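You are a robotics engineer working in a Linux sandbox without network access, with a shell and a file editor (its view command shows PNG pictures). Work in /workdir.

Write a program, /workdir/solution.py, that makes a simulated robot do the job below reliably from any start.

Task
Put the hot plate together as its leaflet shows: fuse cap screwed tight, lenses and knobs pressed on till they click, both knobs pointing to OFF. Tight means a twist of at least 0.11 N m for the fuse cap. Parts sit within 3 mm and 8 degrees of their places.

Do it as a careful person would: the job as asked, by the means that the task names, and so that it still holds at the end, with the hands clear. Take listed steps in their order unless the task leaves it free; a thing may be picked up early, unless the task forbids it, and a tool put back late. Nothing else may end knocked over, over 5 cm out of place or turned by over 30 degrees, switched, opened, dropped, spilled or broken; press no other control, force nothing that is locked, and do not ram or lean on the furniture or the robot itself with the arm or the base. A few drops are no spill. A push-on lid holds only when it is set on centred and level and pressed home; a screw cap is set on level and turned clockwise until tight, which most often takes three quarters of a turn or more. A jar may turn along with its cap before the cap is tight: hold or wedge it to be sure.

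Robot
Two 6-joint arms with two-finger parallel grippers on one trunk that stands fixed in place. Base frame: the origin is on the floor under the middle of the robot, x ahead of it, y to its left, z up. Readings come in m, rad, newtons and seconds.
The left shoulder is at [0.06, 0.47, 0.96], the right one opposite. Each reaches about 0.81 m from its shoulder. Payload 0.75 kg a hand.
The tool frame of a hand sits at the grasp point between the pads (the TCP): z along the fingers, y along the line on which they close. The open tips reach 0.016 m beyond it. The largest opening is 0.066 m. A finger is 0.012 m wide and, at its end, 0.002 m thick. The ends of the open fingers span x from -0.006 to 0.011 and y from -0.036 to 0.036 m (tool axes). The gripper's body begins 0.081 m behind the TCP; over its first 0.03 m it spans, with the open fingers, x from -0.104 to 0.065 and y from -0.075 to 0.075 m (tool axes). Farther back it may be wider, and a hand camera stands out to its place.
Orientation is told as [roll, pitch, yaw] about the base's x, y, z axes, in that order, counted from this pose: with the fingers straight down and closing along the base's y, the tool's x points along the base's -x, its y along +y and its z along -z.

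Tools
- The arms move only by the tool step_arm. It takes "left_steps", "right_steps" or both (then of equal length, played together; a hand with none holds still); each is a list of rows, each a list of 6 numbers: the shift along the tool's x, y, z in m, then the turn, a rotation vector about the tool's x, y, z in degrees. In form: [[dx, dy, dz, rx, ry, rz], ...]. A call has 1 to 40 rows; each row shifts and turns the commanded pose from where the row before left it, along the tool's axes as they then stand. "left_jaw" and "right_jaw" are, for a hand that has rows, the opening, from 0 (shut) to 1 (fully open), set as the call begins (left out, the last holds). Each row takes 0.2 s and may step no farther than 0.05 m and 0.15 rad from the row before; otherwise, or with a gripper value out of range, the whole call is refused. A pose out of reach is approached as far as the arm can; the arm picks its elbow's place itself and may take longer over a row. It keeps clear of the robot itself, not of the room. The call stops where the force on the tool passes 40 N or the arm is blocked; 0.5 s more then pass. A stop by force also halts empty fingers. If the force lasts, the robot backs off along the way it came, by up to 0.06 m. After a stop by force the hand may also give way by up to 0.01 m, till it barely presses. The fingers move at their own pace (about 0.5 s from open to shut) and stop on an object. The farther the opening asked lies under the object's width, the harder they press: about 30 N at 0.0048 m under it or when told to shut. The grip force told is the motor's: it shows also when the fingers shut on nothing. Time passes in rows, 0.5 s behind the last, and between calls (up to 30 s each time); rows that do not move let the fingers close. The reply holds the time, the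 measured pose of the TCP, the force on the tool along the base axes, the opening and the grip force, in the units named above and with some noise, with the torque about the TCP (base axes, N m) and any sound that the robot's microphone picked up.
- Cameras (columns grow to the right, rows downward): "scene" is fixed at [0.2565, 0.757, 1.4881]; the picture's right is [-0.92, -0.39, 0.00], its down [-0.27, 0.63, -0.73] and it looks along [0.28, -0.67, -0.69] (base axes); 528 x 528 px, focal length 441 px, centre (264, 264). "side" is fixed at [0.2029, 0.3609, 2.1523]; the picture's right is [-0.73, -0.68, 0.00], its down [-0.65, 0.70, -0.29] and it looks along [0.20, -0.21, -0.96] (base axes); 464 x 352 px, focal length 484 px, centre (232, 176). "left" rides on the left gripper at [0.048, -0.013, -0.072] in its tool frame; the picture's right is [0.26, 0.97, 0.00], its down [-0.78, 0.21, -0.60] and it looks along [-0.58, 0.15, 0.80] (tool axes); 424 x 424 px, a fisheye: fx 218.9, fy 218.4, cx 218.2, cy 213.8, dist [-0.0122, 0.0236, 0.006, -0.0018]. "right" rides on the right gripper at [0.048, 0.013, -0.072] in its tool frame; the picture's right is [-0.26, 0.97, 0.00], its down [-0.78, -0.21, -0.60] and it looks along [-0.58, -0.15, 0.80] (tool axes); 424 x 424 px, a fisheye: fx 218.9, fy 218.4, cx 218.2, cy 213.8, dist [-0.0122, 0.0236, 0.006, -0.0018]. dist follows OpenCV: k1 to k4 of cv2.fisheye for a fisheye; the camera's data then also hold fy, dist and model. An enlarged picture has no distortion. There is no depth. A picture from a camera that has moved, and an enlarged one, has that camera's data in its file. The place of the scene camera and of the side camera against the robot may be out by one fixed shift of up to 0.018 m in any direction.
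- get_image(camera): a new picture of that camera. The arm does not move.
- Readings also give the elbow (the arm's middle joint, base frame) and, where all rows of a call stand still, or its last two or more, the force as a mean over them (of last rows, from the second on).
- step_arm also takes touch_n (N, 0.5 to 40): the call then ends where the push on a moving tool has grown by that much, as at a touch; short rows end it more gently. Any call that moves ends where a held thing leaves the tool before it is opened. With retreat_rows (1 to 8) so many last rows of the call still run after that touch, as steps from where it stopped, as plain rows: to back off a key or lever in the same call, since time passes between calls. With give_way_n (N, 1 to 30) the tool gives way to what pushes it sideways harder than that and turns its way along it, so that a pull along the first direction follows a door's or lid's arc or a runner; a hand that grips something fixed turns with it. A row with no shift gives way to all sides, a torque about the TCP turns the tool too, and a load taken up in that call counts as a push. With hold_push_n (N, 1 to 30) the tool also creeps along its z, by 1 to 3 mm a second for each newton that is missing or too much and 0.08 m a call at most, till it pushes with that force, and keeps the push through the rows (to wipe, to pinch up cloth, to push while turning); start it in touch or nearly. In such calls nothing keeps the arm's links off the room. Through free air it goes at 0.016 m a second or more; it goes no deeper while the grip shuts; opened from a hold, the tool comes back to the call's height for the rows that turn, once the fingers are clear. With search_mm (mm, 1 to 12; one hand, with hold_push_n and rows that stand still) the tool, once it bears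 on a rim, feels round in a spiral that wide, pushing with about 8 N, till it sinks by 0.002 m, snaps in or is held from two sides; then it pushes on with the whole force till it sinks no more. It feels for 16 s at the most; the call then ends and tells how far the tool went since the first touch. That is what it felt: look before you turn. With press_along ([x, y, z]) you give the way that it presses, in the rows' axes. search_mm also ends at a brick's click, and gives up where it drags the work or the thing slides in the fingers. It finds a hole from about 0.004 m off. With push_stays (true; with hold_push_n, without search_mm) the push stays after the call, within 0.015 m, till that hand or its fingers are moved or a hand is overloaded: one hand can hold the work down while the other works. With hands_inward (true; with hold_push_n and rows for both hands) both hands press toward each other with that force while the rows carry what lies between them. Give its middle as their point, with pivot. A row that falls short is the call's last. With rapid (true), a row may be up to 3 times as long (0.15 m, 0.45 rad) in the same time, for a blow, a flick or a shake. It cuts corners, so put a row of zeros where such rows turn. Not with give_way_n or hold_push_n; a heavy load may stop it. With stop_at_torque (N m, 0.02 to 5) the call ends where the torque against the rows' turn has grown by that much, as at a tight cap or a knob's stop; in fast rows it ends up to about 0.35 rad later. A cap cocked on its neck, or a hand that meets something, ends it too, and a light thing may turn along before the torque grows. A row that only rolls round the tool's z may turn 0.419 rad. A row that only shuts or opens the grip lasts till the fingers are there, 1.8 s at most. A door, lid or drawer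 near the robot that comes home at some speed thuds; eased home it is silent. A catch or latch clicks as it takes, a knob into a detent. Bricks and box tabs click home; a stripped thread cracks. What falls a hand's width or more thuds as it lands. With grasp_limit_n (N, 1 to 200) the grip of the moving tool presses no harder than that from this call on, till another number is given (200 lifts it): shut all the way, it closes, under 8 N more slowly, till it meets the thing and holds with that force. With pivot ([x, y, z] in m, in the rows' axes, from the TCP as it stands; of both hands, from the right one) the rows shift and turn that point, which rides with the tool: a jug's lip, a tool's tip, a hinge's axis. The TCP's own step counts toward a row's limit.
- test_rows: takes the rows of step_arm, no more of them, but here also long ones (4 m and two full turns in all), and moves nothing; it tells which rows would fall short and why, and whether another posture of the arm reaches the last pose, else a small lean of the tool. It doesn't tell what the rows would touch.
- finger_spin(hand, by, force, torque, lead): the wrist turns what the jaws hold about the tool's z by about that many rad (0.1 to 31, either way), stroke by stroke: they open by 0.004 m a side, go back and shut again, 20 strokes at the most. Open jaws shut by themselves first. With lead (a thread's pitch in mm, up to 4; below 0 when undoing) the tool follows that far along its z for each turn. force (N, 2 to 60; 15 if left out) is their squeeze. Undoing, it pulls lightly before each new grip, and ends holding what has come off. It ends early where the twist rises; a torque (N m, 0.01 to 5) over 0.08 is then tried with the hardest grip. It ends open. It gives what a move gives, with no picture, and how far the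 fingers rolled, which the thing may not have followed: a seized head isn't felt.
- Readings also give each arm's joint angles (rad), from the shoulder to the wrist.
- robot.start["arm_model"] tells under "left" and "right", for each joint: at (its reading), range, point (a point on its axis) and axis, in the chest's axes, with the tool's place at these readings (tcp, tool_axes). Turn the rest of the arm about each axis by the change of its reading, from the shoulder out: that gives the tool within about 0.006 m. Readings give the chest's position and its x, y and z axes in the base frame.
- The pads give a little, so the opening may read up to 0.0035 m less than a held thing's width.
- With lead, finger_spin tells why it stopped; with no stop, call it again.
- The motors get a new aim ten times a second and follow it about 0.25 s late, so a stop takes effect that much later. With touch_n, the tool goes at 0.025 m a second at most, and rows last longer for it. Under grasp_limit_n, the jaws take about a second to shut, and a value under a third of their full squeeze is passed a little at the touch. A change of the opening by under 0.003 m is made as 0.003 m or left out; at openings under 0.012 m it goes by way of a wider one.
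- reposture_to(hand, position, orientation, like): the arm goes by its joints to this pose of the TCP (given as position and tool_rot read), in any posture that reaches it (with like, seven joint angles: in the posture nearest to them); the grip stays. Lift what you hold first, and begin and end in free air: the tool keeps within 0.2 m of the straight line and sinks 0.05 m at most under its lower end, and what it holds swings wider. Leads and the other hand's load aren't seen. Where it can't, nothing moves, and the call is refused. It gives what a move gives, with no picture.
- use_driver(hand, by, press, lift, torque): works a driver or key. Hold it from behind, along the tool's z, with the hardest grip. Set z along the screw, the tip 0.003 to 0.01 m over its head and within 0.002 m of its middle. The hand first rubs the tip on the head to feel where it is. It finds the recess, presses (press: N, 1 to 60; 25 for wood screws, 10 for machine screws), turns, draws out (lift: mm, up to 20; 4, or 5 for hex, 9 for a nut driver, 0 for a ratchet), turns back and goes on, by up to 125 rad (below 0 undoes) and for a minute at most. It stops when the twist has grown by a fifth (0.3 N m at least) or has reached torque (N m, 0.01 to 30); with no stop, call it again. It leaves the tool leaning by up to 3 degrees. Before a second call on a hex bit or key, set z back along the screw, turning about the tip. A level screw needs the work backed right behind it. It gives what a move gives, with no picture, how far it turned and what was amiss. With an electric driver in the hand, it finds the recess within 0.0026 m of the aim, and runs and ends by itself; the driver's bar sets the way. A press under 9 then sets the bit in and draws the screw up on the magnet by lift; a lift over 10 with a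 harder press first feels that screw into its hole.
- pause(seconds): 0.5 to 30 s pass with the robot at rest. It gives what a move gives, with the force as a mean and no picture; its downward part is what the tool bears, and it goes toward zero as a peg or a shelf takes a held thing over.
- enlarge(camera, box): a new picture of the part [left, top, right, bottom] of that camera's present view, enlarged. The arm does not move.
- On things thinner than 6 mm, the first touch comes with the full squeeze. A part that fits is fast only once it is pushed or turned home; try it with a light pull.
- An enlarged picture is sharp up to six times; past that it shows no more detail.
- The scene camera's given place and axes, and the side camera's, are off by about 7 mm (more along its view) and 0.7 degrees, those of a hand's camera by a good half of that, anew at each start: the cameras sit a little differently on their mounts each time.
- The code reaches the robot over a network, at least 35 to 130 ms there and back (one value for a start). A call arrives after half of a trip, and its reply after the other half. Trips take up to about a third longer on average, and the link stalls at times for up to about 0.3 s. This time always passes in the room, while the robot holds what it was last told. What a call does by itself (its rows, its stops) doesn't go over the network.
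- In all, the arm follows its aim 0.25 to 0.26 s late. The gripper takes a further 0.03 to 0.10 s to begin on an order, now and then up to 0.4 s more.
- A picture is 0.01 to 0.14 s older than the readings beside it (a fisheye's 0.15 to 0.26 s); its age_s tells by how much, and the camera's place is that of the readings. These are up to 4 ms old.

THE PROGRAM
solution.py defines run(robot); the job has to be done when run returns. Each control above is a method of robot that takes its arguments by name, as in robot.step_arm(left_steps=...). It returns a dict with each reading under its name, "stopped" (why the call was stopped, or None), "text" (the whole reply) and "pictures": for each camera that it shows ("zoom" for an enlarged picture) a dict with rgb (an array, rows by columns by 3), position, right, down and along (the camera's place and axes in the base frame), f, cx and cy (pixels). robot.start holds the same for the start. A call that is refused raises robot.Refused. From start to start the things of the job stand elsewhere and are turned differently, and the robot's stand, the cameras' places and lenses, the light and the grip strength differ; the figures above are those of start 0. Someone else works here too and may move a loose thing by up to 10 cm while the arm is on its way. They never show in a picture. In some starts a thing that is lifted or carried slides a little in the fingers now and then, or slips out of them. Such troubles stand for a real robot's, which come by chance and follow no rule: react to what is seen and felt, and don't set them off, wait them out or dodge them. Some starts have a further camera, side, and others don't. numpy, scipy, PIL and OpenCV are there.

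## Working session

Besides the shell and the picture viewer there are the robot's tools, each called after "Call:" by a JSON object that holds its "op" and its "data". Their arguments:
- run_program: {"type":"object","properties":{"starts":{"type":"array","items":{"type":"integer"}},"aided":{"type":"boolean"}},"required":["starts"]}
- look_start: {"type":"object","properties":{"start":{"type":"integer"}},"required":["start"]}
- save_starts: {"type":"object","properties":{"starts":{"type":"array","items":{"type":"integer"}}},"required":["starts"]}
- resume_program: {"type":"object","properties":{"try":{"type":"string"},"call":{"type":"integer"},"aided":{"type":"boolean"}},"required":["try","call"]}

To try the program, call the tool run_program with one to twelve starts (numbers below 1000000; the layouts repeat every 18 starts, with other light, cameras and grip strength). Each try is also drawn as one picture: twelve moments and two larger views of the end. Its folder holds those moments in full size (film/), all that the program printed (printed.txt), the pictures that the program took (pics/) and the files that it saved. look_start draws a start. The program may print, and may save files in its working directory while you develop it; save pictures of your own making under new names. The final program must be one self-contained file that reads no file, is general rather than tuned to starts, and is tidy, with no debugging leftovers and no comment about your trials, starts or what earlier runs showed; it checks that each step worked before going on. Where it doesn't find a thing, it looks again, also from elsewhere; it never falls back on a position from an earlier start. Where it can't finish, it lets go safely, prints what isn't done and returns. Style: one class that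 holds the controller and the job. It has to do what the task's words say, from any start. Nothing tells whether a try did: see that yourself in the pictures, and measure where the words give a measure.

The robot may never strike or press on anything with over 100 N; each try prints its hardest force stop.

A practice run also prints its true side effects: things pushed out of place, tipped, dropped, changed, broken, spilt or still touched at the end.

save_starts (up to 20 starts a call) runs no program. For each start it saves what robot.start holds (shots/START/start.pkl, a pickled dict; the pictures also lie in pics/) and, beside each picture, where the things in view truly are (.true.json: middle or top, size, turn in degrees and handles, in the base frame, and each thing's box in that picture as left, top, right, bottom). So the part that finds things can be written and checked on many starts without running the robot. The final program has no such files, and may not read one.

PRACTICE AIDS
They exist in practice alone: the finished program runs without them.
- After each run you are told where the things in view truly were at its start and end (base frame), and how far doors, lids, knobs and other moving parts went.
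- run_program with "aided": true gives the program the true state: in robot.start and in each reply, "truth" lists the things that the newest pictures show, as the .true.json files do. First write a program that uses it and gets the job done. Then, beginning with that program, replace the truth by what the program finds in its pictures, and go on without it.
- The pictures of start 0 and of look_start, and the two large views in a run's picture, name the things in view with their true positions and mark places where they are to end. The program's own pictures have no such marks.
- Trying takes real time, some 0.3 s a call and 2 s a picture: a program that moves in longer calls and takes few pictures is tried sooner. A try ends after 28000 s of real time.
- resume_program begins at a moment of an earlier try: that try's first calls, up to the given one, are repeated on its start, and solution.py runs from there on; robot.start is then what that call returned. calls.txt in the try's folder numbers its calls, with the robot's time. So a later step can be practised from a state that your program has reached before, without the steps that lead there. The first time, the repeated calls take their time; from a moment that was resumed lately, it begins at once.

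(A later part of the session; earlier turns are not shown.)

```bash
cd /workdir; cat src/30_robot.py
```

```text
class Setback(Exception):
    """A step did not work out as planned."""


class Failure(Exception):
    """The job cannot be finished."""


class Job:
    """The controller of both arms and the assembly job."""

    def __init__(self, robot):
        self.robot, self.reading, self.located = robot, robot.start, False
        self.arms = {hand: self.make_arm(hand, 4 + 21 * k) for k, hand in enumerate(HANDS)}
        # Filter state: the plate's x, y, z, yaw; for each arm its joint offsets (6), its sag (3),
        # its camera's seat (6) and what these leave unexplained at the present pose (6).
        self.local_spread = np.r_[[.7 * MM] * 3, [.12 * DEG] * 3]
        spread = np.r_[np.array([1, 1.2, 1.2, 2.5, 2.5, 2.5, .5, .5, .5]) * DEG,
                       [3.5 * MM] * 3, [.4 * DEG] * 3, self.local_spread]
        self.state = np.zeros(46)
        self.cov = self.first_cov = np.diag(np.r_[.02, .02, .02, 4 * DEG, spread, spread] ** 2)
        self.cov, self.random = self.cov.copy(), np.random.default_rng(0)
        self.shapes, self.levels = make_shapes(), fixed_levels()
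        self.sounds, self.wood = [], .36
        # A part's T is its pose in the plate's frame; its merit tells how well it was seen there (0: not at all).
        self.parts = [Record(name=name, shape=self.shapes[name], T=pose([*FUSE_RING, BOARD]), hint=name == 'fuse',
                             merit=0., turned=0., tight=False, done=False) for name, _, _ in STEPS]

    # ---------------------------------------------------------------- where things truly are

    def make_arm(self, hand, first):
        start = self.robot.start
        model = start['arm_model'][hand]
        shoulder, elbow, wrist = np.array(model['point'])[[1, 3, 5]]
        upper = elbow - shoulder
        q = np.array(model['at'])[JOINTS]
        arm = Record(shoulder=shoulder + np.round(start['chest position'], 3),
                     sense=np.sign(model['axis'][0][2]), limits=np.array(model['range'])[JOINTS],
                     links=[np.linalg.norm(v) for v in (upper, wrist - elbow, model['tcp'] - wrist)],
                     crank=np.arctan2(upper @ np.cross(model['axis'][1], Z), upper[2]) - q[1],
                     q=q, aim=q.copy(), slack=PLAY / 2, held=None, parked=False,
                     offsets=slice(first, first + 6), sag=slice(first + 6, first + 9),
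                     seat=slice(first + 9, first + 15), local=slice(first + 15, first + 21))
        arm.camera = inverse(arm_forward(arm, q)) @ make_view(start['pictures'][hand]).T
        return arm

    def plate(self, state=None):
        state = self.state if state is None else state
        return pose(state[:3], state[3] * Z)

    def joint_errors(self, arm, q, state):
        lean = np.sin([q[1] + arm.crank, q[1] + q[2], q[1] + q[2] + q[4]])
        errors = state[arm.offsets].copy()
        errors[[1, 2, 4]] += state[arm.sag] * np.cumsum(lean[::-1])[::-1] / [3, 2, 1]
        return errors

    def tool(self, hand, state=None):
        """The tool's true pose."""
        arm, state = self.arms[hand], self.state if state is None else state
        return nudge(arm_forward(arm, arm.q + self.joint_errors(arm, arm.q, state)), state[arm.local])

    def camera(self, hand, state=None):
        arm, state = self.arms[hand], self.state if state is None else state
        return self.tool(hand, state) @ nudge(arm.camera, state[arm.seat])

    def joints_for(self, hand, T):
        """The joint readings at which the tool truly is at T."""
        arm = self.arms[hand]
        q = arm_inverse(arm, nudge(T, -self.state[arm.local]))
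        return q - self.joint_errors(arm, q, self.state)

    def place_of(self, part):
        for hand, arm in self.arms.items():
            if arm.held is part:
                return self.tool(hand) @ part.in_hand
        return self.plate() @ part.T

    def opening(self, hand):
        return self.reading[hand + '_grip_width']

    # ---------------------------------------------------------------- moving

    def read_joints(self, hand, reply):
        """The joint readings, refined by the finer reading of the tool's pose."""
        arm, q = self.arms[hand], np.array(reply[hand + '_joint angles'])[JOINTS]
        turn = Rotation.from_euler('xyz', reply[hand + '_tool_rot']).as_matrix() * [-1, 1, -1]
        weight = np.array([5., 5, 5, 1, 1, 1])
        J = weight[:, None] * sensitivity(lambda q: arm_forward(arm, q), q)
        miss = weight * gap(pose(reply[hand + '_position'], turn), arm_forward(arm, q))
        return q + np.linalg.solve(J.T @ J + np.eye(6), J.T @ miss)

    def take_reading(self, reply):
        self.reading = reply
        self.sounds += str(reply.get('heard', '')).replace(',', ' ').split()
        for hand, arm in self.arms.items():
            q = self.read_joints(hand, reply)
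            travel = gap(arm_forward(arm, q), arm_forward(arm, arm.q))
            keep = np.exp(-np.linalg.norm(travel * [1, 1, 1, .15, .15, .15]) / .2)
            self.state[arm.local] *= keep
            self.cov[arm.local] *= keep
            self.cov[:, arm.local] *= keep
            self.cov[arm.local, arm.local] += np.diag(self.local_spread ** 2 * (1 - keep ** 2))
            arm.q = q

    def play(self, hand, aims, opening=None, rest=0, **options):
        """Sends the arm through joint aims. Tells whether it got through them all."""
        arm, rows = self.arms[hand], []
        before, aimed = arm.q, arm.aim
        aims = [np.r_[aim[:2], max(aim[2], arm.crank + LEAST_BEND / 2), aim[3:]] for aim in aims]
        for start, end in zip([arm.aim, *aims], aims):
            step = gap(arm_forward(arm, end), arm_forward(arm, start))
            cuts = int(max(np.linalg.norm(step[:3]) / .047, np.linalg.norm(step[3:]) / .14)) + 1
            poses = [arm_forward(arm, q) for q in np.linspace(start, end, cuts + 1)]
            rows += [(gap(inverse(a) @ b, np.eye(4)) / [1, 1, 1, DEG, DEG, DEG]).tolist()
                     for a, b in zip(poses, poses[1:])]
            arm.aim, arm.slack = end, np.clip(arm.slack - (end - start), 0, PLAY)
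        rows += [[0.] * 6] * rest
        if opening is not None:
            options[hand + '_jaw'] = float(np.clip(opening / FULL_OPENING, 0, 1))
        for first in range(0, len(rows), 40):
            reply = self.robot.step_arm(**{hand + '_steps': rows[first:first + 40]}, **options)
            self.take_reading(reply)
            stopped = reply['stopped'] or any('out of reach' in key for key in reply)
            if stopped:
                arm.aim, arm.slack = arm.q.copy(), PLAY / 2
            if arm.held and self.opening(hand) < max(.4 * arm.held.shape.width, arm.held.shape.width - 4.5 * MM):
                self.lose(hand)
            if stopped:
                return False
        if len(aims) == 1:
            moved = (arm.q - before) * ((arm.q - before) * (arm.aim - aimed) >= 0)
            arm.slack = np.where(moved > .002, 0, np.where(moved < -.002, PLAY, arm.slack))
        return True

    def lose(self, hand):
        """Notes that a hand's part has slipped out, and where it may have fallen."""
        part = self.arms[hand].held
        part.T, part.merit, part.hint = inverse(self.plate()) @ self.place_of(part), 0., True
        part.T[2, 3] = min(part.T[2, 3], floor_under(part.T[:3, 3]))
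        self.arms[hand].held = None
        raise Setback('it slipped out of the fingers')

    def follow(self, hand, path, least=0., **options):
        """Leads the joints along a path of readings, taking up their dead bands at each turn."""
        arm = self.arms[hand]
        aims, aim, slack = [], arm.aim, arm.slack
        for ahead in np.diff([arm.q, *path], axis=0):
            moving = abs(ahead) > least + 1e-4
            taken = moving * np.where(ahead > 0, slack, slack - PLAY)
            aim, slack = aim + moving * ahead + taken, slack - taken
            aims.append(aim)
        return self.play(hand, aims, **options)

    def straight(self, hand, start, end, stride=.03):
        """The path on which the tool goes straight from start to end."""
        step = gap(end, start)
        cuts = int(max(np.linalg.norm(step[:3]) / stride, np.linalg.norm(step[3:]) / .1)) + 1
        return [self.joints_for(hand, nudge(start, step * (k + 1) / cuts)) for k in range(cuts)]

    def go(self, hand, T, stride=.03, **options):
        return self.follow(hand, self.straight(hand, self.tool(hand), T, stride), **options)

    def lifted(self, hand, T, level):
        """T, raised till the gripper and what it holds are above level."""
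        held = self.arms[hand].held
        points = [*tool_points(FULL_OPENING)] + ([carry(held.in_hand, held.shape.hull)] if held else [])
        return raised(T, max(0., level - carry(T, np.vstack(points))[:, 2].min()))

    def travel(self, hand, T, **options):
        """Goes up, swings over everything and comes down to T; the other hand makes way."""
        arm = self.arms[hand]
        for other in HANDS:
            if other != hand and not self.arms[other].parked:
                self.park(other)
        arm.parked = False
        level = self.state[2] + self.ground()[0].max() + 18 * MM if self.located else .9
        here = self.tool(hand)
        start, end = self.lifted(hand, here, level), self.lifted(hand, T, level)
        first, last = self.joints_for(hand, start), self.joints_for(hand, end)
        path = self.straight(hand, here, start)
        cuts = int(np.max(abs(last - first) / [.055, .07, .1, .12, .12, .12])) + 1
        for t in np.arange(1, cuts + 1) / cuts:
            q = first + t * (last - first)
            over = arm_forward(arm, q + self.joint_errors(arm, q, self.state))
            over[2, 3] = start[2, 3] + t * (end[2, 3] - start[2, 3])
            q[:5] = np.r_[self.joints_for(hand, self.lifted(hand, over, level))[:3], q[3:5]]
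            q[2] = max(q[2], min(first[2], last[2], .6))
            path.append(q)
        path[-1:] = [last] + self.straight(hand, end, T)
        if not self.follow(hand, path, **options):
            raise Setback('the arm was stopped on its way')
        self.tare(hand)

    def tare(self, hand):
        """Notes that the hand hangs free, so that pushes can be reckoned from here."""
        arm = self.arms[hand]
        arm.aim = arm.q + PLAY / 2 - arm.slack

    def park(self, hand):
        self.arms[hand].parked = True
        others = {other: arm.parked for other, arm in self.arms.items()}
        for arm in self.arms.values():
            arm.parked = True
        self.travel(hand, leaning([.33, .47 * HANDS[hand], 1.02], 0, 0))
        for other, parked in others.items():
            self.arms[other].parked = parked

    def settle(self, hand, T, tolerance=1 * MM, point=TIP, height=1.):
        """Creeps up on T till a point of the tool is within tolerance of its place, or nearly so."""
        for slack in np.r_[1, 1, 1, np.linspace(1.2, 2.4, 7)]:
            miss = carry(T, point) - carry(self.tool(hand), point)
            askew = np.linalg.norm(gap(T, self.tool(hand))[3:])
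            if np.linalg.norm(miss * [1, 1, height]) < slack * tolerance and askew < slack * 1.2 * DEG:
                return
            self.go(hand, T, least=FINE)
        raise Setback('the hand does not get to its place')

    def set_opening(self, hand, opening, **options):
        self.play(hand, [], opening, rest=1, **options)

    # ---------------------------------------------------------------- looking

    def hidden_pixels(self, hand, view):
        """The pixels that the hand's own fingers may hide."""
        mask = np.zeros(view.rgb.shape[:2], np.uint8)
        tool = self.tool(hand)
        for side in (-1, 1):
            for near, far in zip(FINGER, FINGER[1:]):
                cuts = np.linspace(near, far, 4)
                for pair in zip(cuts, cuts[1:]):
                    cover(mask, view, carry(tool, [[x, side * (self.opening(hand) / 2 + y), z]
                                                   for z, low, high, thick in pair
                                                   for x in (low, high) for y in (0, thick)]))
        doubt = np.sqrt(np.diag(self.cov)[self.arms[hand].seat][:3].max())
        size = 2 * int(min(view.f[0] * (doubt + .3 * MM) / .09, 40) + 1) + 1
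        mask = cv2.dilate(mask, cv2.getStructuringElement(cv2.MORPH_ELLIPSE, (size, size)))
        if view.dist is not None:
            rows, columns = np.indices(mask.shape)
            mask[np.hypot(columns - view.c[0], rows - view.c[1]) > 1.1 * view.f[0]] = 1
        return mask.astype(np.float32)

    def picture(self, hand, about=None, radius=.03):
        """A picture from a hand's camera; with about, enlarged to a ball round that point."""
        if about is None:
            view = make_view(self.robot.get_image(camera=hand)['pictures'][hand])
        else:
            wide = make_view(self.robot.start['pictures'][hand])
            wide.T, size = self.camera(hand), wide.rgb.shape[0]
            half = np.clip(wide.f[0] * radius / np.linalg.norm(about - wide.T[:3, 3]), size / 12, size / 3)
            middle = np.clip(project(wide, about), half, size - half)
            box = np.round(np.r_[middle - half, middle + half]).astype(int).tolist()
            view = make_view(self.robot.enlarge(camera=hand, box=box)['pictures']['zoom'])
        view.hand, view.T = hand, self.camera(hand)
        view.hidden = self.hidden_pixels(hand, view)
        return view

    def absorb(self, jacobian, step, information):
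        """Kalman update by a measured nudge of a pose. A great surprise loosens the filter first."""
        for _ in range(4):
            weight = np.linalg.solve(information @ jacobian @ self.cov @ jacobian.T + np.eye(6), information)
            if step @ weight @ step < 25:
                break
            self.cov = self.cov + .03 * self.first_cov
        gain = self.cov @ jacobian.T @ np.linalg.solve(information @ jacobian @ self.cov @ jacobian.T + np.eye(6), information)
        self.state = self.state + gain @ step
        self.cov = self.cov - gain @ jacobian @ self.cov
        self.cov = (self.cov + self.cov.T) / 2

    def match(self, view, body, edges, tries=12, **options):
        """Fits a body's edges to a picture, beginning at the pose body(state) that the filter expects.

        While the fit is poor, it is tried again from places round about.
        """
        def relative(state):
            return inverse(self.camera(view.hand, state)) @ body(state) @ inverse(expected)

        expected = inverse(self.camera(view.hand)) @ body(self.state)
        jacobian, edges = sensitivity(relative, self.state), carry_edges(expected, edges)
        own, image, best = Record(**{**vars(view), 'T': np.eye(4)}), paleness(view.rgb), None
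        for count in range(tries):
            prior = jacobian @ (self.cov + count * .02 * self.first_cov) @ jacobian.T
            prior += np.diag(np.r_[[.3 * MM] * 3, [.05 * DEG] * 3] ** 2)
            step = min(count, 1) * np.linalg.cholesky(prior) @ self.random.normal(0, .7, 6)
            if count % 2:
                step = .3 * step + best.step
            fit = fit_outline(own, image, lambda T: carry_edges(T, edges), np.eye(4), prior, step, **options)
            if best is None or fit.agree > 1.1 * best.agree + 3:
                best = fit
            if best.share > .8:
                break
        best.good, best.update = best.share > .65, (jacobian, best.measured, best.information)
        return best

    def match_plate(self, view, tries=12):
        hidden = view.hidden.copy()
        mounted = [part.name for part in self.parts if part.done]
        for part in self.parts:
            if part.merit and floor_under(part.T[:3, 3]) == 0 or part is self.arms[view.hand].held:
                cover(hidden, view, carry(self.place_of(part), part.shape.hull))
        return self.match(Record(**{**vars(view), 'hidden': hidden}), self.plate, plate_edges(mounted), tries)

    def match_fingers(self, hand):
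        """Tells the filter where the camera sees its own fingertips."""
        view = self.picture(hand, carry(self.tool(hand), [4 * MM, 0, 8 * MM]), 24 * MM)
        view.hidden = 0 * view.hidden
        fit = self.match(view, lambda state: self.tool(hand, state), finger_edges(hand, self.opening(hand)),
                         coarse=True, least=15, finest=3.)
        if fit.good and fit.seen > 50:
            self.absorb(*fit.update)
            return True
        return False

    def look(self, hand, about=None, radius=.03):
        """A picture whose pose, and with it the filter, is set right by the hot plate in it."""
        view = self.picture(hand, about, radius)
        match = self.match_plate(view)
        if match.good:
            self.absorb(*match.update)
        elif match.seen > 150 and match.share < .35:
            self.find_plate(view)
        view.T, view.anchored = self.camera(hand), match.good
        return view

    def find_plate(self, view):
        """Searches a whole picture for the hot plate, which is not known yet or has been shifted."""
        state, cov, before, tried = self.state.copy(), self.cov.copy(), self.plate(), []
        for k in (0, 1, 3):
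            self.cov[k] = self.cov[:, k] = self.first_cov[k]
        for guess in plate_guesses(view, [state[2]] if self.located else np.arange(.72, .91, .03)):
            self.state[:4] = guess
            tried.append((self.match_plate(view, 4), guess))
        match, self.state[:4] = max(tried, key=lambda t: t[0].agree)
        if match.agree < max(120, .72 * match.seen):
            self.state, self.cov = state, cov
            return False
        self.absorb(*match.update)
        for part in self.parts:
            if self.located and floor_under(part.T[:3, 3]) < 0:
                part.T = inverse(self.plate()) @ before @ part.T
        self.located = True
        return True
```

```bash
cd /workdir; cat src/35_find.py src/40_plan.py
```

```text
    # ---------------------------------------------------------------- finding the parts

    def fit_part(self, view, shape, T, prior):
        """Fits a part's outline, and gives the fit a merit by which to compare it with others."""
        holder = carry(self.plate(), [ROW, FUSE_HOLDER, 8 * MM])
        sunk = shape.kind == 'fuse' and np.linalg.norm((T[:3, 3] - holder)[:2]) < 8 * MM

        def outline(T):
            edges = part_edges(shape, T, view)
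            return [column[edges[0][:, 2] >= min(holder[2], edges[0][:, 2].max())] for column in edges] if sunk else edges

        fit = fit_outline(view, view.rgb, outline, T, prior, signed=False, coarse=True, least=10,
                          finest=3. if view.dist is None else 2.)
        fit.colour = None if shape.kind in ('element', 'fuse') else colour_agreement(view, shape, fit.T, self.wood)
        fit.pointer = pointer_angle(view, fit.T) if shape.kind == 'knob' else None
        fit.merit = fit.share + fit.agree / 250 + (fit.colour or 0) + .3 * (fit.pointer is not None)
        fit.T = fit.T @ pose(turn=(fit.pointer or 0) * Z)
        fit.sure = (fit.share > (.57 if shape.large else .48) and (fit.colour is None or fit.colour > .4)
                    and fit.seen > .5 * len(outline(fit.T)[0]))
        return fit

    def fit_loose(self, view, shape, T, shifts, turns):
        """Fits a part that lies about; resting flat is preferred where it suits the picture."""
        fit = self.fit_part(view, shape, T, spread_of(T, pose(carry(T, shape.middle)), shifts, turns))
        back = inverse(self.plate())
        T = at_rest(shape, back @ fit.T, carry(back, view.T[:3, 3]))
        if T is None:
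            return fit
        T = self.plate() @ T
        flat = self.fit_part(view, shape, T, spread_of(T, pose(T[:3, 3]), (2, 2, .6), (.6, .6, 3)))
        flat.merit += .15 if shape.large else .38
        return max(fit, flat, key=lambda fit: fit.merit)

    def best_fit(self, view, shape, middle, expected=None):
        """The best fit of a part, lying any way up, whose middle is near a point."""
        fits = [] if expected is None else [self.fit_loose(view, shape, expected, 3, 4)]
        for turns in attitudes(shape):
            if not shape.large or not any(fit.sure and fit.share > .63 for fit in fits):
                for turn in turns:
                    T = pose(middle, self.state[3] * Z) @ turn @ pose(-shape.height / 2 * Z)
                    fits.append(self.fit_loose(view, shape, T, 8 if shape.large else 4, (8, 8, 12)))
        return max(fits, key=lambda fit: fit.merit)

    def note(self, part, fit):
        """Keeps where a part was seen. What looks the same when turned keeps its former turn."""
        T = inverse(self.plate()) @ fit.T
        if part.shape.kind == 'fuse' and T[:3, 2] @ (Z if T[2, 2] ** 2 > .25 else part.T[:3, 2]) < 0:
            T = T @ pose(part.shape.height * Z, np.pi * X)
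        if not part.shape.keyed or part.shape.kind == 'knob' and fit.pointer is None:
            R = T[:3, :3].T @ part.T[:3, :3]
            T = T @ pose(turn=np.arctan2(R[1, 0] - R[0, 1], R[0, 0] + R[1, 1]) * Z)
        part.T, part.merit = T, fit.merit

    def top_view(self, view, height):
        """Points at a height over the furniture, their colours where nothing known is in the way,
        and whether furniture lies behind them."""
        hidden = view.hidden.copy()
        known = [carry(part.T, part.shape.hull) for part in self.parts if part.merit] + plate_marks()
        for hull in known:
            cover(hidden, view, carry(self.plate(), hull))
        points = np.dstack([np.moveaxis(np.indices(MAP_SIZE), 0, -1) * MAP_CELL + MAP_CORNER, np.zeros(MAP_SIZE)])
        points[..., 2] = floor_under(points) + height
        sight = carry(inverse(self.plate()), view.T[:3, 3]) - points
        colours = sample(np.where(hidden[..., None] > 0, np.nan, view.rgb), project(view, carry(self.plate(), points)))

        def crossing(z):
            return points + sight * ((z - points[..., 2]) / sight[..., 2])[..., None]

        unseen = (unit(sight)[..., 2] < .68) | (points[..., 0] < TABLE_FRONT - 25 * MM) | (abs(points[..., 1]) > .53)
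        for z in np.linspace(BOARD, 0, 7):
            unseen |= (points[..., 2] < z) & (floor_under(crossing(z)) == 0)
        colours[unseen] = np.nan
        return points, colours, crossing(TABLE)[..., 0] > TABLE_FRONT

    def spots_for(self, view, shape):
        """Points of the plate's frame at which a picture shows the colour and size of a part."""
        points, colours, backed = self.top_view(view, .7 * shape.height)
        floor, light = np.where(np.isfinite(colours[..., 0]), floor_under(points), np.nan), colours.mean(-1)
        if np.sum(floor == BOARD) > 2000:
            self.wood = max(np.percentile(warmth(colours[floor == BOARD]), 65), .15)
        marked = tint(colours, shape.colour, self.wood)
        if shape.colour == 'grey' and np.any(floor == 0):
            marked[floor == 0] *= np.clip(4 - 5 * light[floor == 0] / np.median(light[floor == 0]), 0, 1)
        return [points[tuple(cell)] - .2 * shape.height * Z for cell in spots(marked, backed, shape)]

    def identify(self, hand, view, shape, spot):
        """Takes what is at a spot for the part, of that colour and size, that suits it best."""
        spot = carry(self.plate(), spot)
        if not shape.large:
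            view = self.picture(hand, spot, 35 * MM)
        fits = {name: self.best_fit(view, rival, spot) for name, rival in self.shapes.items()
                if (rival.colour, rival.large, rival.kind == 'fuse') == (shape.colour, shape.large, shape.kind == 'fuse')}
        name, fit = max(fits.items(), key=lambda item: item[1].merit * item[1].sure)
        kin = [part for part in self.parts if part.name == name and not part.done]
        same = [part for part in kin if part.merit and np.linalg.norm(
            carry(self.place_of(part), part.shape.middle) - carry(fit.T, part.shape.middle)) < 1.7 * part.shape.radius]
        on_table = carry(inverse(self.plate()) @ fit.T, self.shapes[name].middle)[0] > TABLE_FRONT + .5 * self.shapes[name].radius
        if fit.sure and kin and on_table:
            part = min(same or kin, key=lambda part: part.merit)
            if fit.merit > part.merit:
                self.note(part, fit)

    def sight(self, hand, parts):
        """Looks out for parts from where a hand is: by their colours, and where they were last."""
        view, tried = self.look(hand), []
        for part in parts:
            last = carry(part.T, part.shape.height / 2 * Z)
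            toward = carry(self.plate(), last)
            if (part.hint and not part.merit and unit(view.T[:3, 3] - toward)[2] > .8
                    and sample(view.hidden, project(view, toward[None]), 1.)[0] == 0):
                self.identify(hand, view, part.shape, last)
            if part.merit and part.shape.kind in ('fuse', 'bowl', 'element') or part.merit > 2:
                continue
            for spot in self.spots_for(view, part.shape)[:4]:
                kind = part.shape.colour, part.shape.large, part.shape.kind == 'fuse'
                if all(other != kind or np.linalg.norm(spot - at) > part.shape.radius for other, at in tried):
                    tried.append((kind, spot))
                    self.identify(hand, view, part.shape, spot)
                if part.merit > 2:
                    break

    def vantage(self, hand, x, y, z, heading, tilt):
        side = HANDS[hand]
        return self.plate() @ leaning([x, y * side, z], heading * side * DEG, tilt * DEG)

    def locate_plate(self):
        for x, y, z in ((.4, .14, 1.05), (.32, .1, 1.), (.45, .2, 1.), (.36, .25, 1.1), (.5, .1, 1.1)):
            for hand, side in HANDS.items():
                self.travel(hand, leaning([x, y * side, z], -25 * DEG * side, 15 * DEG), rest=1)
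                if self.find_plate(self.picture(hand)):
                    return hand
        raise Failure('the hot plate was not found')

    def survey(self):
        """Finds the hot plate and the parts, and learns how far each arm is off its readings."""
        for hand in sorted(HANDS, key=self.locate_plate().__ne__):
            for count, vantage in enumerate(VANTAGES[:6]):
                self.travel(hand, self.vantage(hand, *vantage), rest=1)
                self.sight(hand, [part for part in self.parts if count and (part.name != 'fuse' or count < 3)])
            for y in (.05, .13, -.02):
                self.travel(hand, self.vantage(hand, -.09, y, .045, -45, 25), opening=33 * MM, rest=1)
                self.look(hand)
                if self.match_fingers(hand):
                    break

    def search(self, part):
        """Looks for a part from where the hands are, then from one place after another."""
        for hand, arm in self.arms.items():
            if not arm.parked:
                self.sight(hand, [part])
        places = [(hand, self.vantage(hand, *vantage)) for hand in HANDS for vantage in VANTAGES]
        places.sort(key=lambda place: np.linalg.norm((place[1] - self.place_of(part))[:2, 3]))
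        for hand, T in places:
            if part.merit:
                return
            self.travel(hand, T, opening=FULL_OPENING, rest=1)
            self.sight(hand, [part])
        if not part.merit:
            raise Failure(f'the {part.name} was not found')

    # ---------------------------------------------------------------- planning

    def ground(self, without=None):
        """Height maps of what the fingers and what the gripper's body have to stay above."""
        levels = self.levels.copy()
        for part in self.parts:
            if part is not without and part.merit and all(part is not arm.held for arm in self.arms.values()):
                for block in part.shape.blocks:
                    paint(levels, carry(part.T, block))
        near, far = cells(np.array([BOARD_MIDDLE - BOARD_HALF, BOARD_MIDDLE + BOARD_HALF]) + [[0, -.02], [.02, .02]])
        cluttered = np.maximum(levels, 0)
        cluttered[:near[1], far[0]:far[1]] = levels[:near[1], far[0]:far[1]]
        cluttered[:near[0]] = levels[:near[0]]
        return cv2.dilate(levels, np.ones((3, 3))), cv2.dilate(cluttered, np.ones((9, 9)))

    def awkwardness(self, hand, poses, opening, ground):
        """A cost for each tool pose in the plate's frame; infinite where the hand cannot be."""
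        arm, costs = self.arms[hand], np.full(len(poses), np.inf)
        which = np.flatnonzero(poses[:, 2, 2] < -.45)
        if not len(which):
            return costs
        T = self.plate() @ poses[which]
        q, above = (arm_inverse(arm, raised(T, h)) - self.state[arm.offsets] for h in (0, 55 * MM))
        bend = np.minimum(q[:, 2], above[:, 2] + .1) - arm.crank
        fits = (bend > .45) & (q[:, 2] < 2.6) & (abs(q[:, 3]) < 1.7) & (np.minimum(q, above)[:, 4] > .22)
        fits &= np.all((q > arm.limits[:, 0] + .1) & (q < arm.limits[:, 1] - .1), 1)
        which, q, bend = which[fits], q[fits], bend[fits]
        T, tight = poses[which], 0.
        for points, levels, least, easy in zip(tool_points(opening), ground, (.8 * MM, 4 * MM), (2 * MM, 15 * MM)):
            points = points @ np.swapaxes(T[:, :3, :3], 1, 2) + T[:, None, :3, 3]
            room = np.min(points[..., 2] - levels[cells(points)], 1, initial=1.)
            tight = tight + np.where(room < least, np.inf, np.maximum(1 - room / easy, 0))
        costs[which] = (tight + 3 * np.arccos(np.clip(-T[:, 2, 2], -1, 1)) ** 2 + 8 * np.maximum(.85 - bend, 0) ** 2
                        + .3 * q[:, 3] ** 2 + .1 * q[:, 5] ** 2 + 2 * np.maximum(.6 - q[:, 4], 0) ** 2)
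        return costs

    def grasp_costs(self, shape, T, ground, spare):
        """Costs by hand, grip, tilt and heading of holding a part at T, the fingers spare off it."""
        poses = (T @ shape.grasps).reshape(-1, 4, 4)
        opening = shape.width + 2 * spare
        costs = np.array([self.awkwardness(hand, poses, opening, ground) for hand in HANDS])
        if not np.isfinite(costs).any():
            return costs.reshape(2, *shape.grasps.shape[:3])
        wider = np.array([self.awkwardness(hand, poses, opening + 8 * MM, ground) for hand in HANDS])
        return (costs + np.isinf(wider)).reshape(2, *shape.grasps.shape[:3])

    def resting_places(self, part, ground):
        """Poses in which a part can be set down to be taken anew."""
        shape, yaws = part.shape, np.arange(0, 360, 30) * DEG
        if shape.kind == 'element':
            return [pose([*STANDS[shape.size], BOARD], yaw * Z) for yaw in yaws]
        if shape.kind == 'bowl':
            return []
        window = np.ones((int(2 * (shape.radius + shape.height / 2 + 4 * MM) / MAP_CELL),) * 2)
        uneven = cv2.dilate(ground[0], window) - cv2.erode(ground[0], window)
        spots = [np.array([x, y, 0.]) for x in (-.18, -.14, -.1, -.05) for y in np.arange(-.38, .39, .02)]
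        spots = [spot + ground[0][cells(spot)] * Z for spot in spots
                 if uneven[cells(spot)] == 0 and abs(ground[0][cells(spot)] - BOARD) < MM]
        chosen = []
        for spot in sorted(spots, key=lambda spot: np.linalg.norm(spot - part.T[:3, 3])):
            if all(np.linalg.norm(spot - other) > .075 for other in chosen):
                chosen.append(spot)
        places = [pose(spot, yaw * Z) for spot in chosen for yaw in yaws[:12 if shape.keyed else 1]]
        if part.T[2, 2] < .5:
            lying = pose(shape.radius * Z, np.pi / 2 * Y) @ pose(-shape.middle)
            places += [pose(spot, yaw * Z) @ lying for spot in chosen for yaw in yaws]
        return places

    def next_hop(self, part, seat):
        """The first move on the easiest way to bring a part to its seat."""
        shape, ground = part.shape, self.ground(part)

        def merged(costs):
            return (costs if shape.keyed else costs.min(-1, keepdims=True)).ravel()

        source = self.grasp_costs(shape, part.T, ground, 3 * MM)
        target = self.grasp_costs(shape, seat, ground, 3 * MM)
        ways = [(merged(source) + 2 * merged(target), seat, target)]
        if ways[0][0].min() > 7:
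            places = self.resting_places(part, ground)
            stops = [self.grasp_costs(shape, T, ground, 3 * MM) for T in places]
            table = np.array([merged(costs) for costs in stops]).reshape(len(stops), ways[0][0].size)
            onward = np.min(table + 2 * merged(target), 1) + 4
            by_two = np.min(table + np.min(table + onward[:, None], 0, initial=np.inf), 1) + 4
            ways += [(merged(source) + row + rest, T, costs)
                     for row, rest, T, costs in zip(table, np.minimum(onward, by_two), places, stops)]
        costs, goal, there = min(ways, key=lambda way: way[0].min())
        if np.isinf(costs.min()):
            raise Setback('no hand can take it as it lies')
        hand, grip, tilt, heading = np.unravel_index(costs.argmin(), (*source.shape[:3], costs.size // source[..., 0].size))
        taking, putting = (heading if shape.keyed else c[hand, grip, tilt].argmin() for c in (source, there))
        return Record(part=part, hand=list(HANDS)[hand], cost=costs.min(), final=goal is seat,
                      grasp=shape.grasps[grip, tilt, taking],
                      goal=goal @ shape.grasps[grip, tilt, putting] @ inverse(shape.grasps[grip, tilt, taking]))

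    def best_goal(self, hand, goal, free):
        """The pose nearest to goal, if free turned about the vertical, to which the held part can be brought."""
        part = self.arms[hand].held
        yaws = np.arange(-180, 180, 10) * DEG if free else np.zeros(1)
        middle = carry(goal, part.shape.middle)
        goals = np.array([pose(middle, yaw * Z) @ pose(-middle) @ goal for yaw in yaws])
        costs = self.awkwardness(hand, goals @ inverse(part.in_hand), part.shape.width + 4 * MM, self.ground(part))
        costs += .5 * abs(yaws) + .5 * (yaws != 0)
        return goals[costs.argmin()] if np.isfinite(costs.min()) else None

    def best_stroke(self, part):
        """The hand, and its poses in the plate's frame, for turning a part clockwise where it stands."""
        costs = self.grasp_costs(part.shape, part.T, self.ground(part), 4 * MM)
        worst = np.maximum.accumulate([np.roll(costs, k, -1) for k in range(13)])
        lengths = np.arange(13).reshape(-1, 1, 1, 1, 1)
        worst = np.where(lengths < 3, np.inf, worst + 20 / (lengths + 1))
        length, hand, grip, tilt, first = np.unravel_index(worst.argmin(), worst.shape)
        if np.isinf(worst.min()):
            raise Setback('no hand can turn it')
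        return list(HANDS)[hand], part.T @ part.shape.grasps[grip, tilt, first - np.arange(length + 1)]

    def best_lean(self, part, top):
        """The hand, and its fingertips' most upright pose in the plate's frame, for reaching a point."""
        ground, ways = self.ground(part), []
        for hand, arm in self.arms.items():
            outward = carry(inverse(self.plate()), arm.shoulder) - top
            heading = np.arctan2(-outward[1], -outward[0])
            poses = np.array([leaning(top, heading, tilt) for tilt in np.arange(0, 45, 2.5) * DEG])
            costs = self.awkwardness(hand, poses @ pose(-TIP), 0, ground)
            ways.append((costs.min() + .3 * arm.parked, hand, poses[costs.argmin()]))
        cost, hand, T = min(ways, key=lambda way: way[0])
        if np.isinf(cost):
            raise Setback('no hand reaches it')
        return hand, T
```

```bash
cd /workdir; cat src/50_handle.py src/60_job.py src/90_run.py
```

```text
    # ---------------------------------------------------------------- handling

    def close_look(self, hand, part, doubt, anchor=True):
        """A picture that shows a part well."""
        shape = part.shape
        if anchor or shape.large:
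            view = self.look(hand)
        if shape.large:
            return view
        return self.picture(hand, carry(self.place_of(part), shape.middle), np.hypot(shape.radius, shape.height / 2) + doubt)

    def check_place(self, hand, part):
        """Measures a loose part anew, whichever way up it is."""
        view = self.close_look(hand, part, 10 * MM)
        T = self.place_of(part)
        fit = self.best_fit(view, part.shape, carry(T, part.shape.height / 2 * Z), T)
        stayed = np.linalg.norm(gap(fit.T, T)[:3]) < 5 * MM and fit.T[:3, 2] @ T[:3, 2] > .995
        if not (fit.sure or stayed and fit.share > .38 and (fit.colour is None or fit.colour > .3)):
            part.merit, part.hint = 0., True
            raise Setback('it is not where it was')
        self.note(part, fit)

    def check_grip(self, hand, shifts, turns):
        """Measures how the held part sits in the fingers; if it has slid, more widely."""
        part = self.arms[hand].held
        view = self.close_look(hand, part, 6 * MM)
        T, pads = self.place_of(part), self.tool(hand) @ pose(TIP - 3 * MM * Z)
        fits = [self.fit_part(view, part.shape, T, spread_of(T, pads, shifts, turns))]
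        if fits[0].share < .55:
            for turn in (0, -15, 15, -35, 35):
                slid = pads @ pose(turn=turn * DEG * Y) @ inverse(pads) @ T
                fits.append(self.fit_part(view, part.shape, slid, spread_of(slid, pads, (4, .5, 4), (3, 10, 6))))
                fits[-1].merit -= .1
        fit = max(fits, key=lambda fit: fit.merit)
        if part.shape.kind == 'element':
            turned = [fit.T @ pose(turn=yaw * DEG * Z) for yaw in (-10, -5, 0, 5, 10)]
            fit = max([fit] + [self.fit_part(view, part.shape, T, spread_of(T, pads, .7, (1, 1, 2))) for T in turned],
                      key=lambda fit: fit.merit)
        if fit.share < .35:
            raise Setback('it cannot be made out in the fingers')
        part.in_hand = inverse(self.tool(hand)) @ fit.T

    def free_opening(self, hand, part, T):
        """How far the fingers can open round a part with the tool at T, in the plate's frame."""
        ground = self.ground(part)
        for spare in np.array([7, 5, 3.5]) * MM:
            if np.isfinite(self.awkwardness(hand, T[None], part.shape.width + 2 * spare + 2 * MM, ground)[0]):
                break
        return part.shape.width + 2 * spare

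    def take(self, hop):
        hand, part, shape = hop.hand, hop.part, hop.part.shape

        def grasp():
            return self.plate() @ part.T @ hop.grasp

        planned = part.T @ hop.grasp
        self.travel(hand, raised(grasp(), 45 * MM), opening=self.free_opening(hand, part, planned), rest=1)
        self.check_place(hand, part)
        moved = gap(part.T @ hop.grasp, planned)
        if np.linalg.norm(moved[:3]) > 5 * MM or np.linalg.norm(moved[3:]) > 8 * DEG:
            raise Setback('it lies otherwise than was thought')
        clear = carry(self.place_of(part), shape.hull)[:, 2].max() + 7 * MM - carry(grasp(), TIP)[2]
        self.go(hand, raised(grasp(), min(clear, 45 * MM)), rest=1)
        view, T = self.close_look(hand, part, 5 * MM, anchor=False), self.place_of(part)
        fit = self.fit_part(view, shape, T, spread_of(T, pose(T[:3, 3]), (1.5, 1.5, 1), (1, 1, 1.5)))
        if fit.share < .35:
            raise Setback('it is not where it was')
        self.note(part, fit)
        self.settle(hand, raised(grasp(), min(clear, 45 * MM)), 1.5 * MM, height=.3)
        self.go(hand, raised(grasp(), 2.5 * MM), stride=5 * MM)
        if (self.tool(hand) - grasp())[2, 3] > 9 * MM:
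            raise Setback('something is in the way of the fingers')
        self.settle(hand, grasp(), 1 * MM)
        part.in_hand = inverse(self.tool(hand)) @ self.place_of(part)
        part.in_hand[1, 3] = inverse(hop.grasp)[1, 3]
        self.set_opening(hand, 0)
        if abs(self.opening(hand) - shape.width) > min(3 * MM, .6 * shape.width):
            self.set_opening(hand, self.free_opening(hand, part, planned))
            raise Setback('the fingers missed it')
        self.arms[hand].held = part
        self.go(hand, raised(self.tool(hand), 30 * MM), stride=8 * MM, rest=1)

    def push(self, hand, force, point, rest=None):
        """Makes a point of the tool push straight down where it is at the joint readings rest."""
        arm = self.arms[hand]
        rest = arm.q if rest is None else rest
        give = -force * sensitivity(lambda q: arm_forward(arm, q) @ pose(point), rest)[2] / STIFFNESS
        return self.play(hand, [rest + give + np.clip(2 * give, -PLAY / 2, PLAY / 2)], rest=2)

    def lower(self, hand, goal, grip, entry):
        """Lowers what is at grip in the tool's frame toward goal till something bears it.

        It is steered till it is in past the height entry. Tells its height over goal.
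        """
        def here():
            return self.tool(hand) @ grip

        def patience():
            return 1.5 * MM if height < 3 * MM else 7 * MM if self.reading[hand + '_contact_force'][2] > 6 else 14 * MM

        height, owed = here()[2, 3] - goal[2, 3], 0.
        while owed < patience() and height > -3 * MM:
            inside = height < entry - 5 * MM
            step = max(3 * MM, inside * (height - 3 * MM) / 3)
            target = raised(goal, height - step)
            target[:2, 3] += (.7 if inside else .3) * (here() - goal)[:2, 3]
            self.go(hand, target @ inverse(grip), least=FINE)
            if np.linalg.norm((here() - goal)[:2, 3]) > 12 * MM:
                raise Setback('the hand is pushed aside')
            sunk = height - (here()[2, 3] - goal[2, 3])
            height, owed = height - sunk, 0. if sunk > .6 * step else owed + step - sunk
        return height

    def bring(self, hand, goal, entry, free):
        """Carries the held part to over the place where it enters. Tells the goal as it can be reached."""
        part = self.arms[hand].held
        height = entry + (30 * MM if part.shape.large else 18 * MM)
        for _ in range(4):
            self.travel(hand, raised(self.plate() @ goal, height) @ inverse(part.in_hand), rest=1)
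            self.check_grip(hand, (1.5, .5, 1.5), (3, 4, 5))
            goal = self.best_goal(hand, goal, free)
            if goal is None:
                raise Setback('it cannot be set in as it is held')
            if np.linalg.norm(gap(self.plate() @ goal, self.place_of(part))[3:]) < 7 * DEG:
                break
        return goal

    def set_in(self, hand, goal, entry):
        """Lowers the held part onto or into its place, trying round about where it catches."""
        part = self.arms[hand].held
        plugged = part.shape.kind == 'element' and entry > 0

        def over(height):
            return raised(self.plate() @ goal, entry + height) @ inverse(part.in_hand)

        # Pins that land short of their holes are swung into them as the element gives in the fingers.
        short = -.8 * MM * plugged * unit(np.cross(self.tool(hand)[:3, 1], Z))
        for shift in np.vstack([np.zeros((2, 3)), ring(1.2 * MM, 0, 4)[0]]) + short:
            self.go(hand, over(10 * MM), stride=6 * MM)
            self.settle(hand, over(6 * MM), 1.5 * MM, part.in_hand[:3, 3], height=.3)
            self.check_grip(hand, (.8, .3, .8), (1, 1.5, 1))
            self.settle(hand, pose(shift) @ over(3 * MM), .8 * MM, part.in_hand[:3, 3], height=.3)
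            self.tare(hand)
            height = self.lower(hand, pose(shift) @ self.plate() @ goal, part.in_hand, entry)
            if plugged:
                return self.work_in(hand, goal)
            if 3.5 * MM < height < entry - 1 * MM:
                height = self.lower(hand, self.plate() @ goal, part.in_hand, entry)
            if height < 3.5 * MM:
                return
            self.push(hand, 0, TIP)
            self.go(hand, raised(self.tool(hand), entry + 10 * MM - height), stride=4 * MM)
        raise Setback('it does not go in')

    def work_in(self, hand, goal):
        """Draws and swings an element, bearing on it lightly, till its pins drop into their holes."""
        part, start, trim = self.arms[hand].held, self.tool(hand), np.zeros(6)
        pins = part.shape.pins
        for _ in range(6):
            self.check_grip(hand, (1, .5, 1), (2, 5, 2))
            T, seat = self.place_of(part), self.plate() @ goal
            miss = carry(inverse(seat), carry(T, pins)) - pins
            if miss[2] < 6 * MM:
                break
            aside = carry(inverse(seat), T[:3, 3])[1]
            trim -= np.r_[seat[:3, :2] @ [miss[0], .5 * aside], (miss[1] - .5 * aside) / pins[0] * Z]
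            trim = np.clip(trim, *np.outer([-1, 1], [7 * MM] * 3 + [6 * DEG] * 3))
            for swing in (2, -2, 0):
                hub = nudge(start @ pose(TIP), trim + np.r_[0, 0, 0, swing * DEG * Z])
                self.push(hand, 5, TIP, self.joints_for(hand, hub @ pose(-TIP)))

    def let_go(self, hand):
        arm = self.arms[hand]
        part = arm.held
        self.push(hand, 1.5, TIP)
        part.T = inverse(self.plate()) @ self.place_of(part)
        here, arm.held = self.tool(hand), None
        self.set_opening(hand, self.free_opening(hand, part, inverse(self.plate()) @ here))
        for height in (4, 12, 35):
            self.go(hand, raised(here, height * MM), stride=8 * MM)

    def put_aside(self, hand):
        """Sets the held part down where there is room."""
        part = self.arms[hand].held
        for place in [part.T, *self.resting_places(part, self.ground(part))]:
            goal = self.best_goal(hand, place, False)
            if goal is not None:
                self.travel(hand, raised(self.plate() @ goal, 12 * MM) @ inverse(part.in_hand), rest=1)
                self.lower(hand, self.plate() @ goal, part.in_hand, 0.)
                return self.let_go(hand)
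        raise Setback('there is no place to set it down')

    def move(self, hop, entry):
        """Takes a part and sets it down at the hop's goal."""
        hand, part = hop.hand, hop.part
        self.take(hop)
        self.set_in(hand, self.bring(hand, hop.goal, entry, part.shape.kind != 'element'), entry)
        if hop.final and part.shape.kind in ('lens', 'knob'):
            self.press(hand, part.in_hand[:3, 3], 24)
        self.let_go(hand)

    # ---------------------------------------------------------------- making fast

    def snapped(self):
        return [sound for sound in ['pop', *self.sounds] if sound in ('snap', 'pop')][-1] == 'snap'

    def press(self, hand, point, most, rocking=0):
        """Pushes down harder and harder, without drifting aside, till it snaps or something gives way.

        At the full force it then rocks for so many steps.
        """
        arm, start = self.arms[hand], carry(self.tool(hand), point)
        rest, trim, force = arm.q, np.zeros(3), 4.
        sideways = np.linalg.pinv(sensitivity(lambda q: arm_forward(arm, q) @ pose(point), rest)[:2] * [1, 0, 0, 2, 2, 0])
        sideways = sideways * np.c_[[1, 0, 0, 2, 2, 0]]
        for count in range(int(most / 2.5) + rocking):
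            drift = carry(self.tool(hand), point) - start
            if self.snapped() or drift[2] < -3 * MM or np.linalg.norm(drift[:2]) > 5 * MM:
                break
            hard = self.reading[hand + '_contact_force'][2] > most
            force += -1 if hard else 2.5
            trim -= .7 * drift
            rock = .9 * MM * np.array([np.cos(count), np.sin(count)]) * (count > most / 2.5)
            if hard and not rocking or not self.push(hand, min(force, most + 6), point, rest + sideways @ (trim[:2] + rock)):
                break

    def press_home(self, part, seat):
        """Presses on a part's top with shut fingers till it clicks."""
        hand, top = self.best_lean(part, carry(seat, part.shape.height * Z))
        grip = pose(TIP + 4 * MM * X * min(1, np.arccos(min(1, -top[2, 2])) / .1))
        self.travel(hand, raised(self.plate() @ top, 12 * MM) @ inverse(grip), opening=0, rest=1)
        self.look(hand)
        for shift in np.vstack([np.zeros(3), ring(1.2 * MM, 0, 4)[0]]):
            goal = pose(shift) @ self.plate() @ top
            self.settle(hand, raised(goal, 5 * MM) @ inverse(grip), 1 * MM, height=.3)
            self.tare(hand)
            if self.lower(hand, goal, grip, 0.) < -2.5 * MM:
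                break
            self.press(hand, grip[:3, 3], 31, rocking=8)
            self.push(hand, 1.5, grip[:3, 3])
            self.go(hand, raised(self.tool(hand), 10 * MM), stride=5 * MM)
            if self.snapped():
                break
        self.go(hand, raised(self.tool(hand), 30 * MM), stride=8 * MM, opening=part.shape.width + 20 * MM)
        return hand

    def straddle(self, hand, part, T):
        """Brings the open fingers round a part that stands on the hot plate."""
        self.travel(hand, raised(self.plate() @ T, 30 * MM), opening=part.shape.width + 14 * MM, rest=1)
        self.look(hand)
        self.settle(hand, raised(self.plate() @ T, 20 * MM), 2 * MM, height=.3)
        self.go(hand, raised(self.plate() @ T, 3 * MM), stride=6 * MM)

    def sweep(self, hand, poses, **options):
        return self.follow(hand, [self.joints_for(hand, self.plate() @ T) for T in poses], **options)

    def stroke(self, hand, part, poses, squeeze):
        """Grips at the first pose, unless squeeze is 0, turns through the others and opens. Tells the last twist."""
        self.look(hand)
        self.settle(hand, self.plate() @ poses[0], 1.2 * MM)
        self.tare(hand)
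        if squeeze:
            self.set_opening(hand, 0, grasp_limit_n=squeeze)
        turned = ((not squeeze or abs(self.opening(hand) - part.shape.width) < 3 * MM)
                  and self.sweep(hand, raised(poses[1:], -1 * MM), rest=2))
        twist = (Z - self.tool(hand)[:3, 2]) / 2 @ self.reading[hand + '_torque']
        self.set_opening(hand, part.shape.width + 14 * MM, grasp_limit_n=200)
        if not turned:
            raise Setback('the fingers slid off it')
        return twist

    def screw_tight(self, part, seat):
        """Turns the cap clockwise till it holds against the fingers twice running.

        A first stroke with open fingers tells what the arm's own friction reads as.
        """
        part.T = raised(seat, -2 * MM)
        hand, poses = self.best_stroke(part)
        self.straddle(hand, part, poses[0])
        free, held = [self.stroke(hand, part, poses, 0)], 0
        while not part.tight and part.turned < MOST_TURN:
            self.sweep(hand, poses[-2::-1])
            twist = self.stroke(hand, part, poses, 22)
            part.turned += 10 * DEG * (len(poses) - 1)
            held = held + 1 if twist > np.median(free) + TIGHT else 0
            free += [] if held else [twist]
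            part.tight = held >= 2 and part.turned > LEAST_TURN
        self.go(hand, raised(self.tool(hand), 35 * MM), stride=8 * MM)
        part.T = raised(seat, -3 * MM)
        return hand

    def turn_to_off(self, part, seat):
        """Turns a knob back by what its line is off, and by what the fingers lose."""
        off = np.arctan2(part.T[1, 0], part.T[0, 0])
        part.T = seat @ pose(turn=off * Z)
        hand, poses = self.best_stroke(part)
        turn = -np.sign(off) * min(abs(off) + 3 * DEG, 10 * DEG * (len(poses) - 1))
        spare = int((len(poses) - 1 - abs(turn) / (10 * DEG)) / 2)
        first = poses[spare if off > 0 else -1 - spare]
        self.straddle(hand, part, first)
        turns = [seat @ pose(turn=angle * Z) @ inverse(seat) for angle in np.linspace(0, turn, 5)]
        self.stroke(hand, part, np.array(turns) @ first, 200)
        self.go(hand, raised(self.tool(hand), 35 * MM), stride=8 * MM, rest=1)
        return hand

    # ---------------------------------------------------------------- the job

    def check_seat(self, hand, part, seat):
        """Looks at a part that ought to be at its seat."""
        self.set_opening(hand, max(self.opening(hand), part.shape.width + 14 * MM))
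        view = self.close_look(hand, part, 8 * MM)
        starts = self.plate() @ np.array([part.T, pose(seat[:3, 3], seat[:3, :3] if part.shape.large else part.T[:3, :3])])
        fit = max((self.fit_part(view, part.shape, T, spread_of(T, pose(T[:3, 3]), 1.5, (2, 2, 3))) for T in starts),
                  key=lambda fit: fit.merit)
        self.note(part, fit)
        if fit.share < .4 or part.shape.kind == 'knob' and fit.pointer is None or not self.at_seat(part, seat):
            self.check_place(hand, part)

    def at_seat(self, part, seat):
        miss = gap(part.T, seat)
        low = -7 * MM if part.shape.kind == 'cap' else -3 * MM
        return (np.linalg.norm(miss[:2]) < 2.6 * MM and low < miss[2] < 3 * MM and part.T[2, 2] > np.cos(6 * DEG)
                and (part.shape.kind != 'element' or abs(miss[5]) < 6 * DEG))

    def next_action(self, part, seat, entry):
        """Does the next thing that a part needs, and looks at the outcome. Tells whether it needed nothing."""
        kind = part.shape.kind
        if not part.merit:
            self.search(part)
        if not self.at_seat(part, seat):
            hop = self.next_hop(part, seat)
            self.move(hop, entry if hop.final else 0.)
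            if not hop.final:
                return False
            hand = hop.hand
        elif kind in ('lens', 'knob') and not self.snapped():
            hand = self.press_home(part, seat)
        elif kind == 'cap' and not part.tight and part.turned < MOST_TURN:
            hand = self.screw_tight(part, seat)
        elif kind == 'cap' and not part.tight and part.T[2, 3] > seat[2, 3] - 2 * MM:
            raise Failure('the fuse cap turns without drawing down')
        elif kind == 'knob' and abs(np.arctan2(part.T[1, 0], part.T[0, 0])) > 4 * DEG:
            hand = self.turn_to_off(part, seat)
        else:
            return True
        self.check_seat(hand, part, seat)
        return False

    def back_off(self):
        """Brings the hands out of whatever went wrong, and sets down what they hold."""
        for hand, arm in self.arms.items():
            if not arm.parked:
                self.go(hand, raised(self.tool(hand), 25 * MM), stride=8 * MM)
            if arm.held:
                self.put_aside(hand)

    def mount(self, name, seat, entry):
        part = max((part for part in self.parts if part.name == name and not part.done),
                   key=lambda part: (part.merit > 0, part.T[1, 3]))
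        self.sounds, reason, troubled = [], 'it took too many tries', False
        for _ in range(16):
            try:
                if troubled:
                    self.back_off()
                troubled, part.done = False, self.next_action(part, seat, entry)
            except Setback as setback:
                troubled, reason = True, setback
                print(f'{name}: {setback}')
            if part.done:
                return
        raise Failure(f'{name}: {reason}')

    def withdraw(self):
        """Sets down what the hands hold and takes them clear of the work."""
        for hand, arm in self.arms.items():
            for action in (self.back_off, lambda: self.park(hand)):
                try:
                    if not arm.parked:
                        action()
                except (Setback, self.robot.Refused) as setback:
                    print(f'{hand} hand: {setback}')

    def run(self):
        try:
            self.survey()
            for name, place, entry in STEPS:
                self.mount(name, pose(place), entry)
            print('The hot plate is put together.')
        except (Setback, Failure, self.robot.Refused) as reason:
            print(f'Stopped ({reason}). Not done:', ', '.join(part.name for part in self.parts if not part.done))
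        self.withdraw()


def run(robot):
    Job(robot).run()
```

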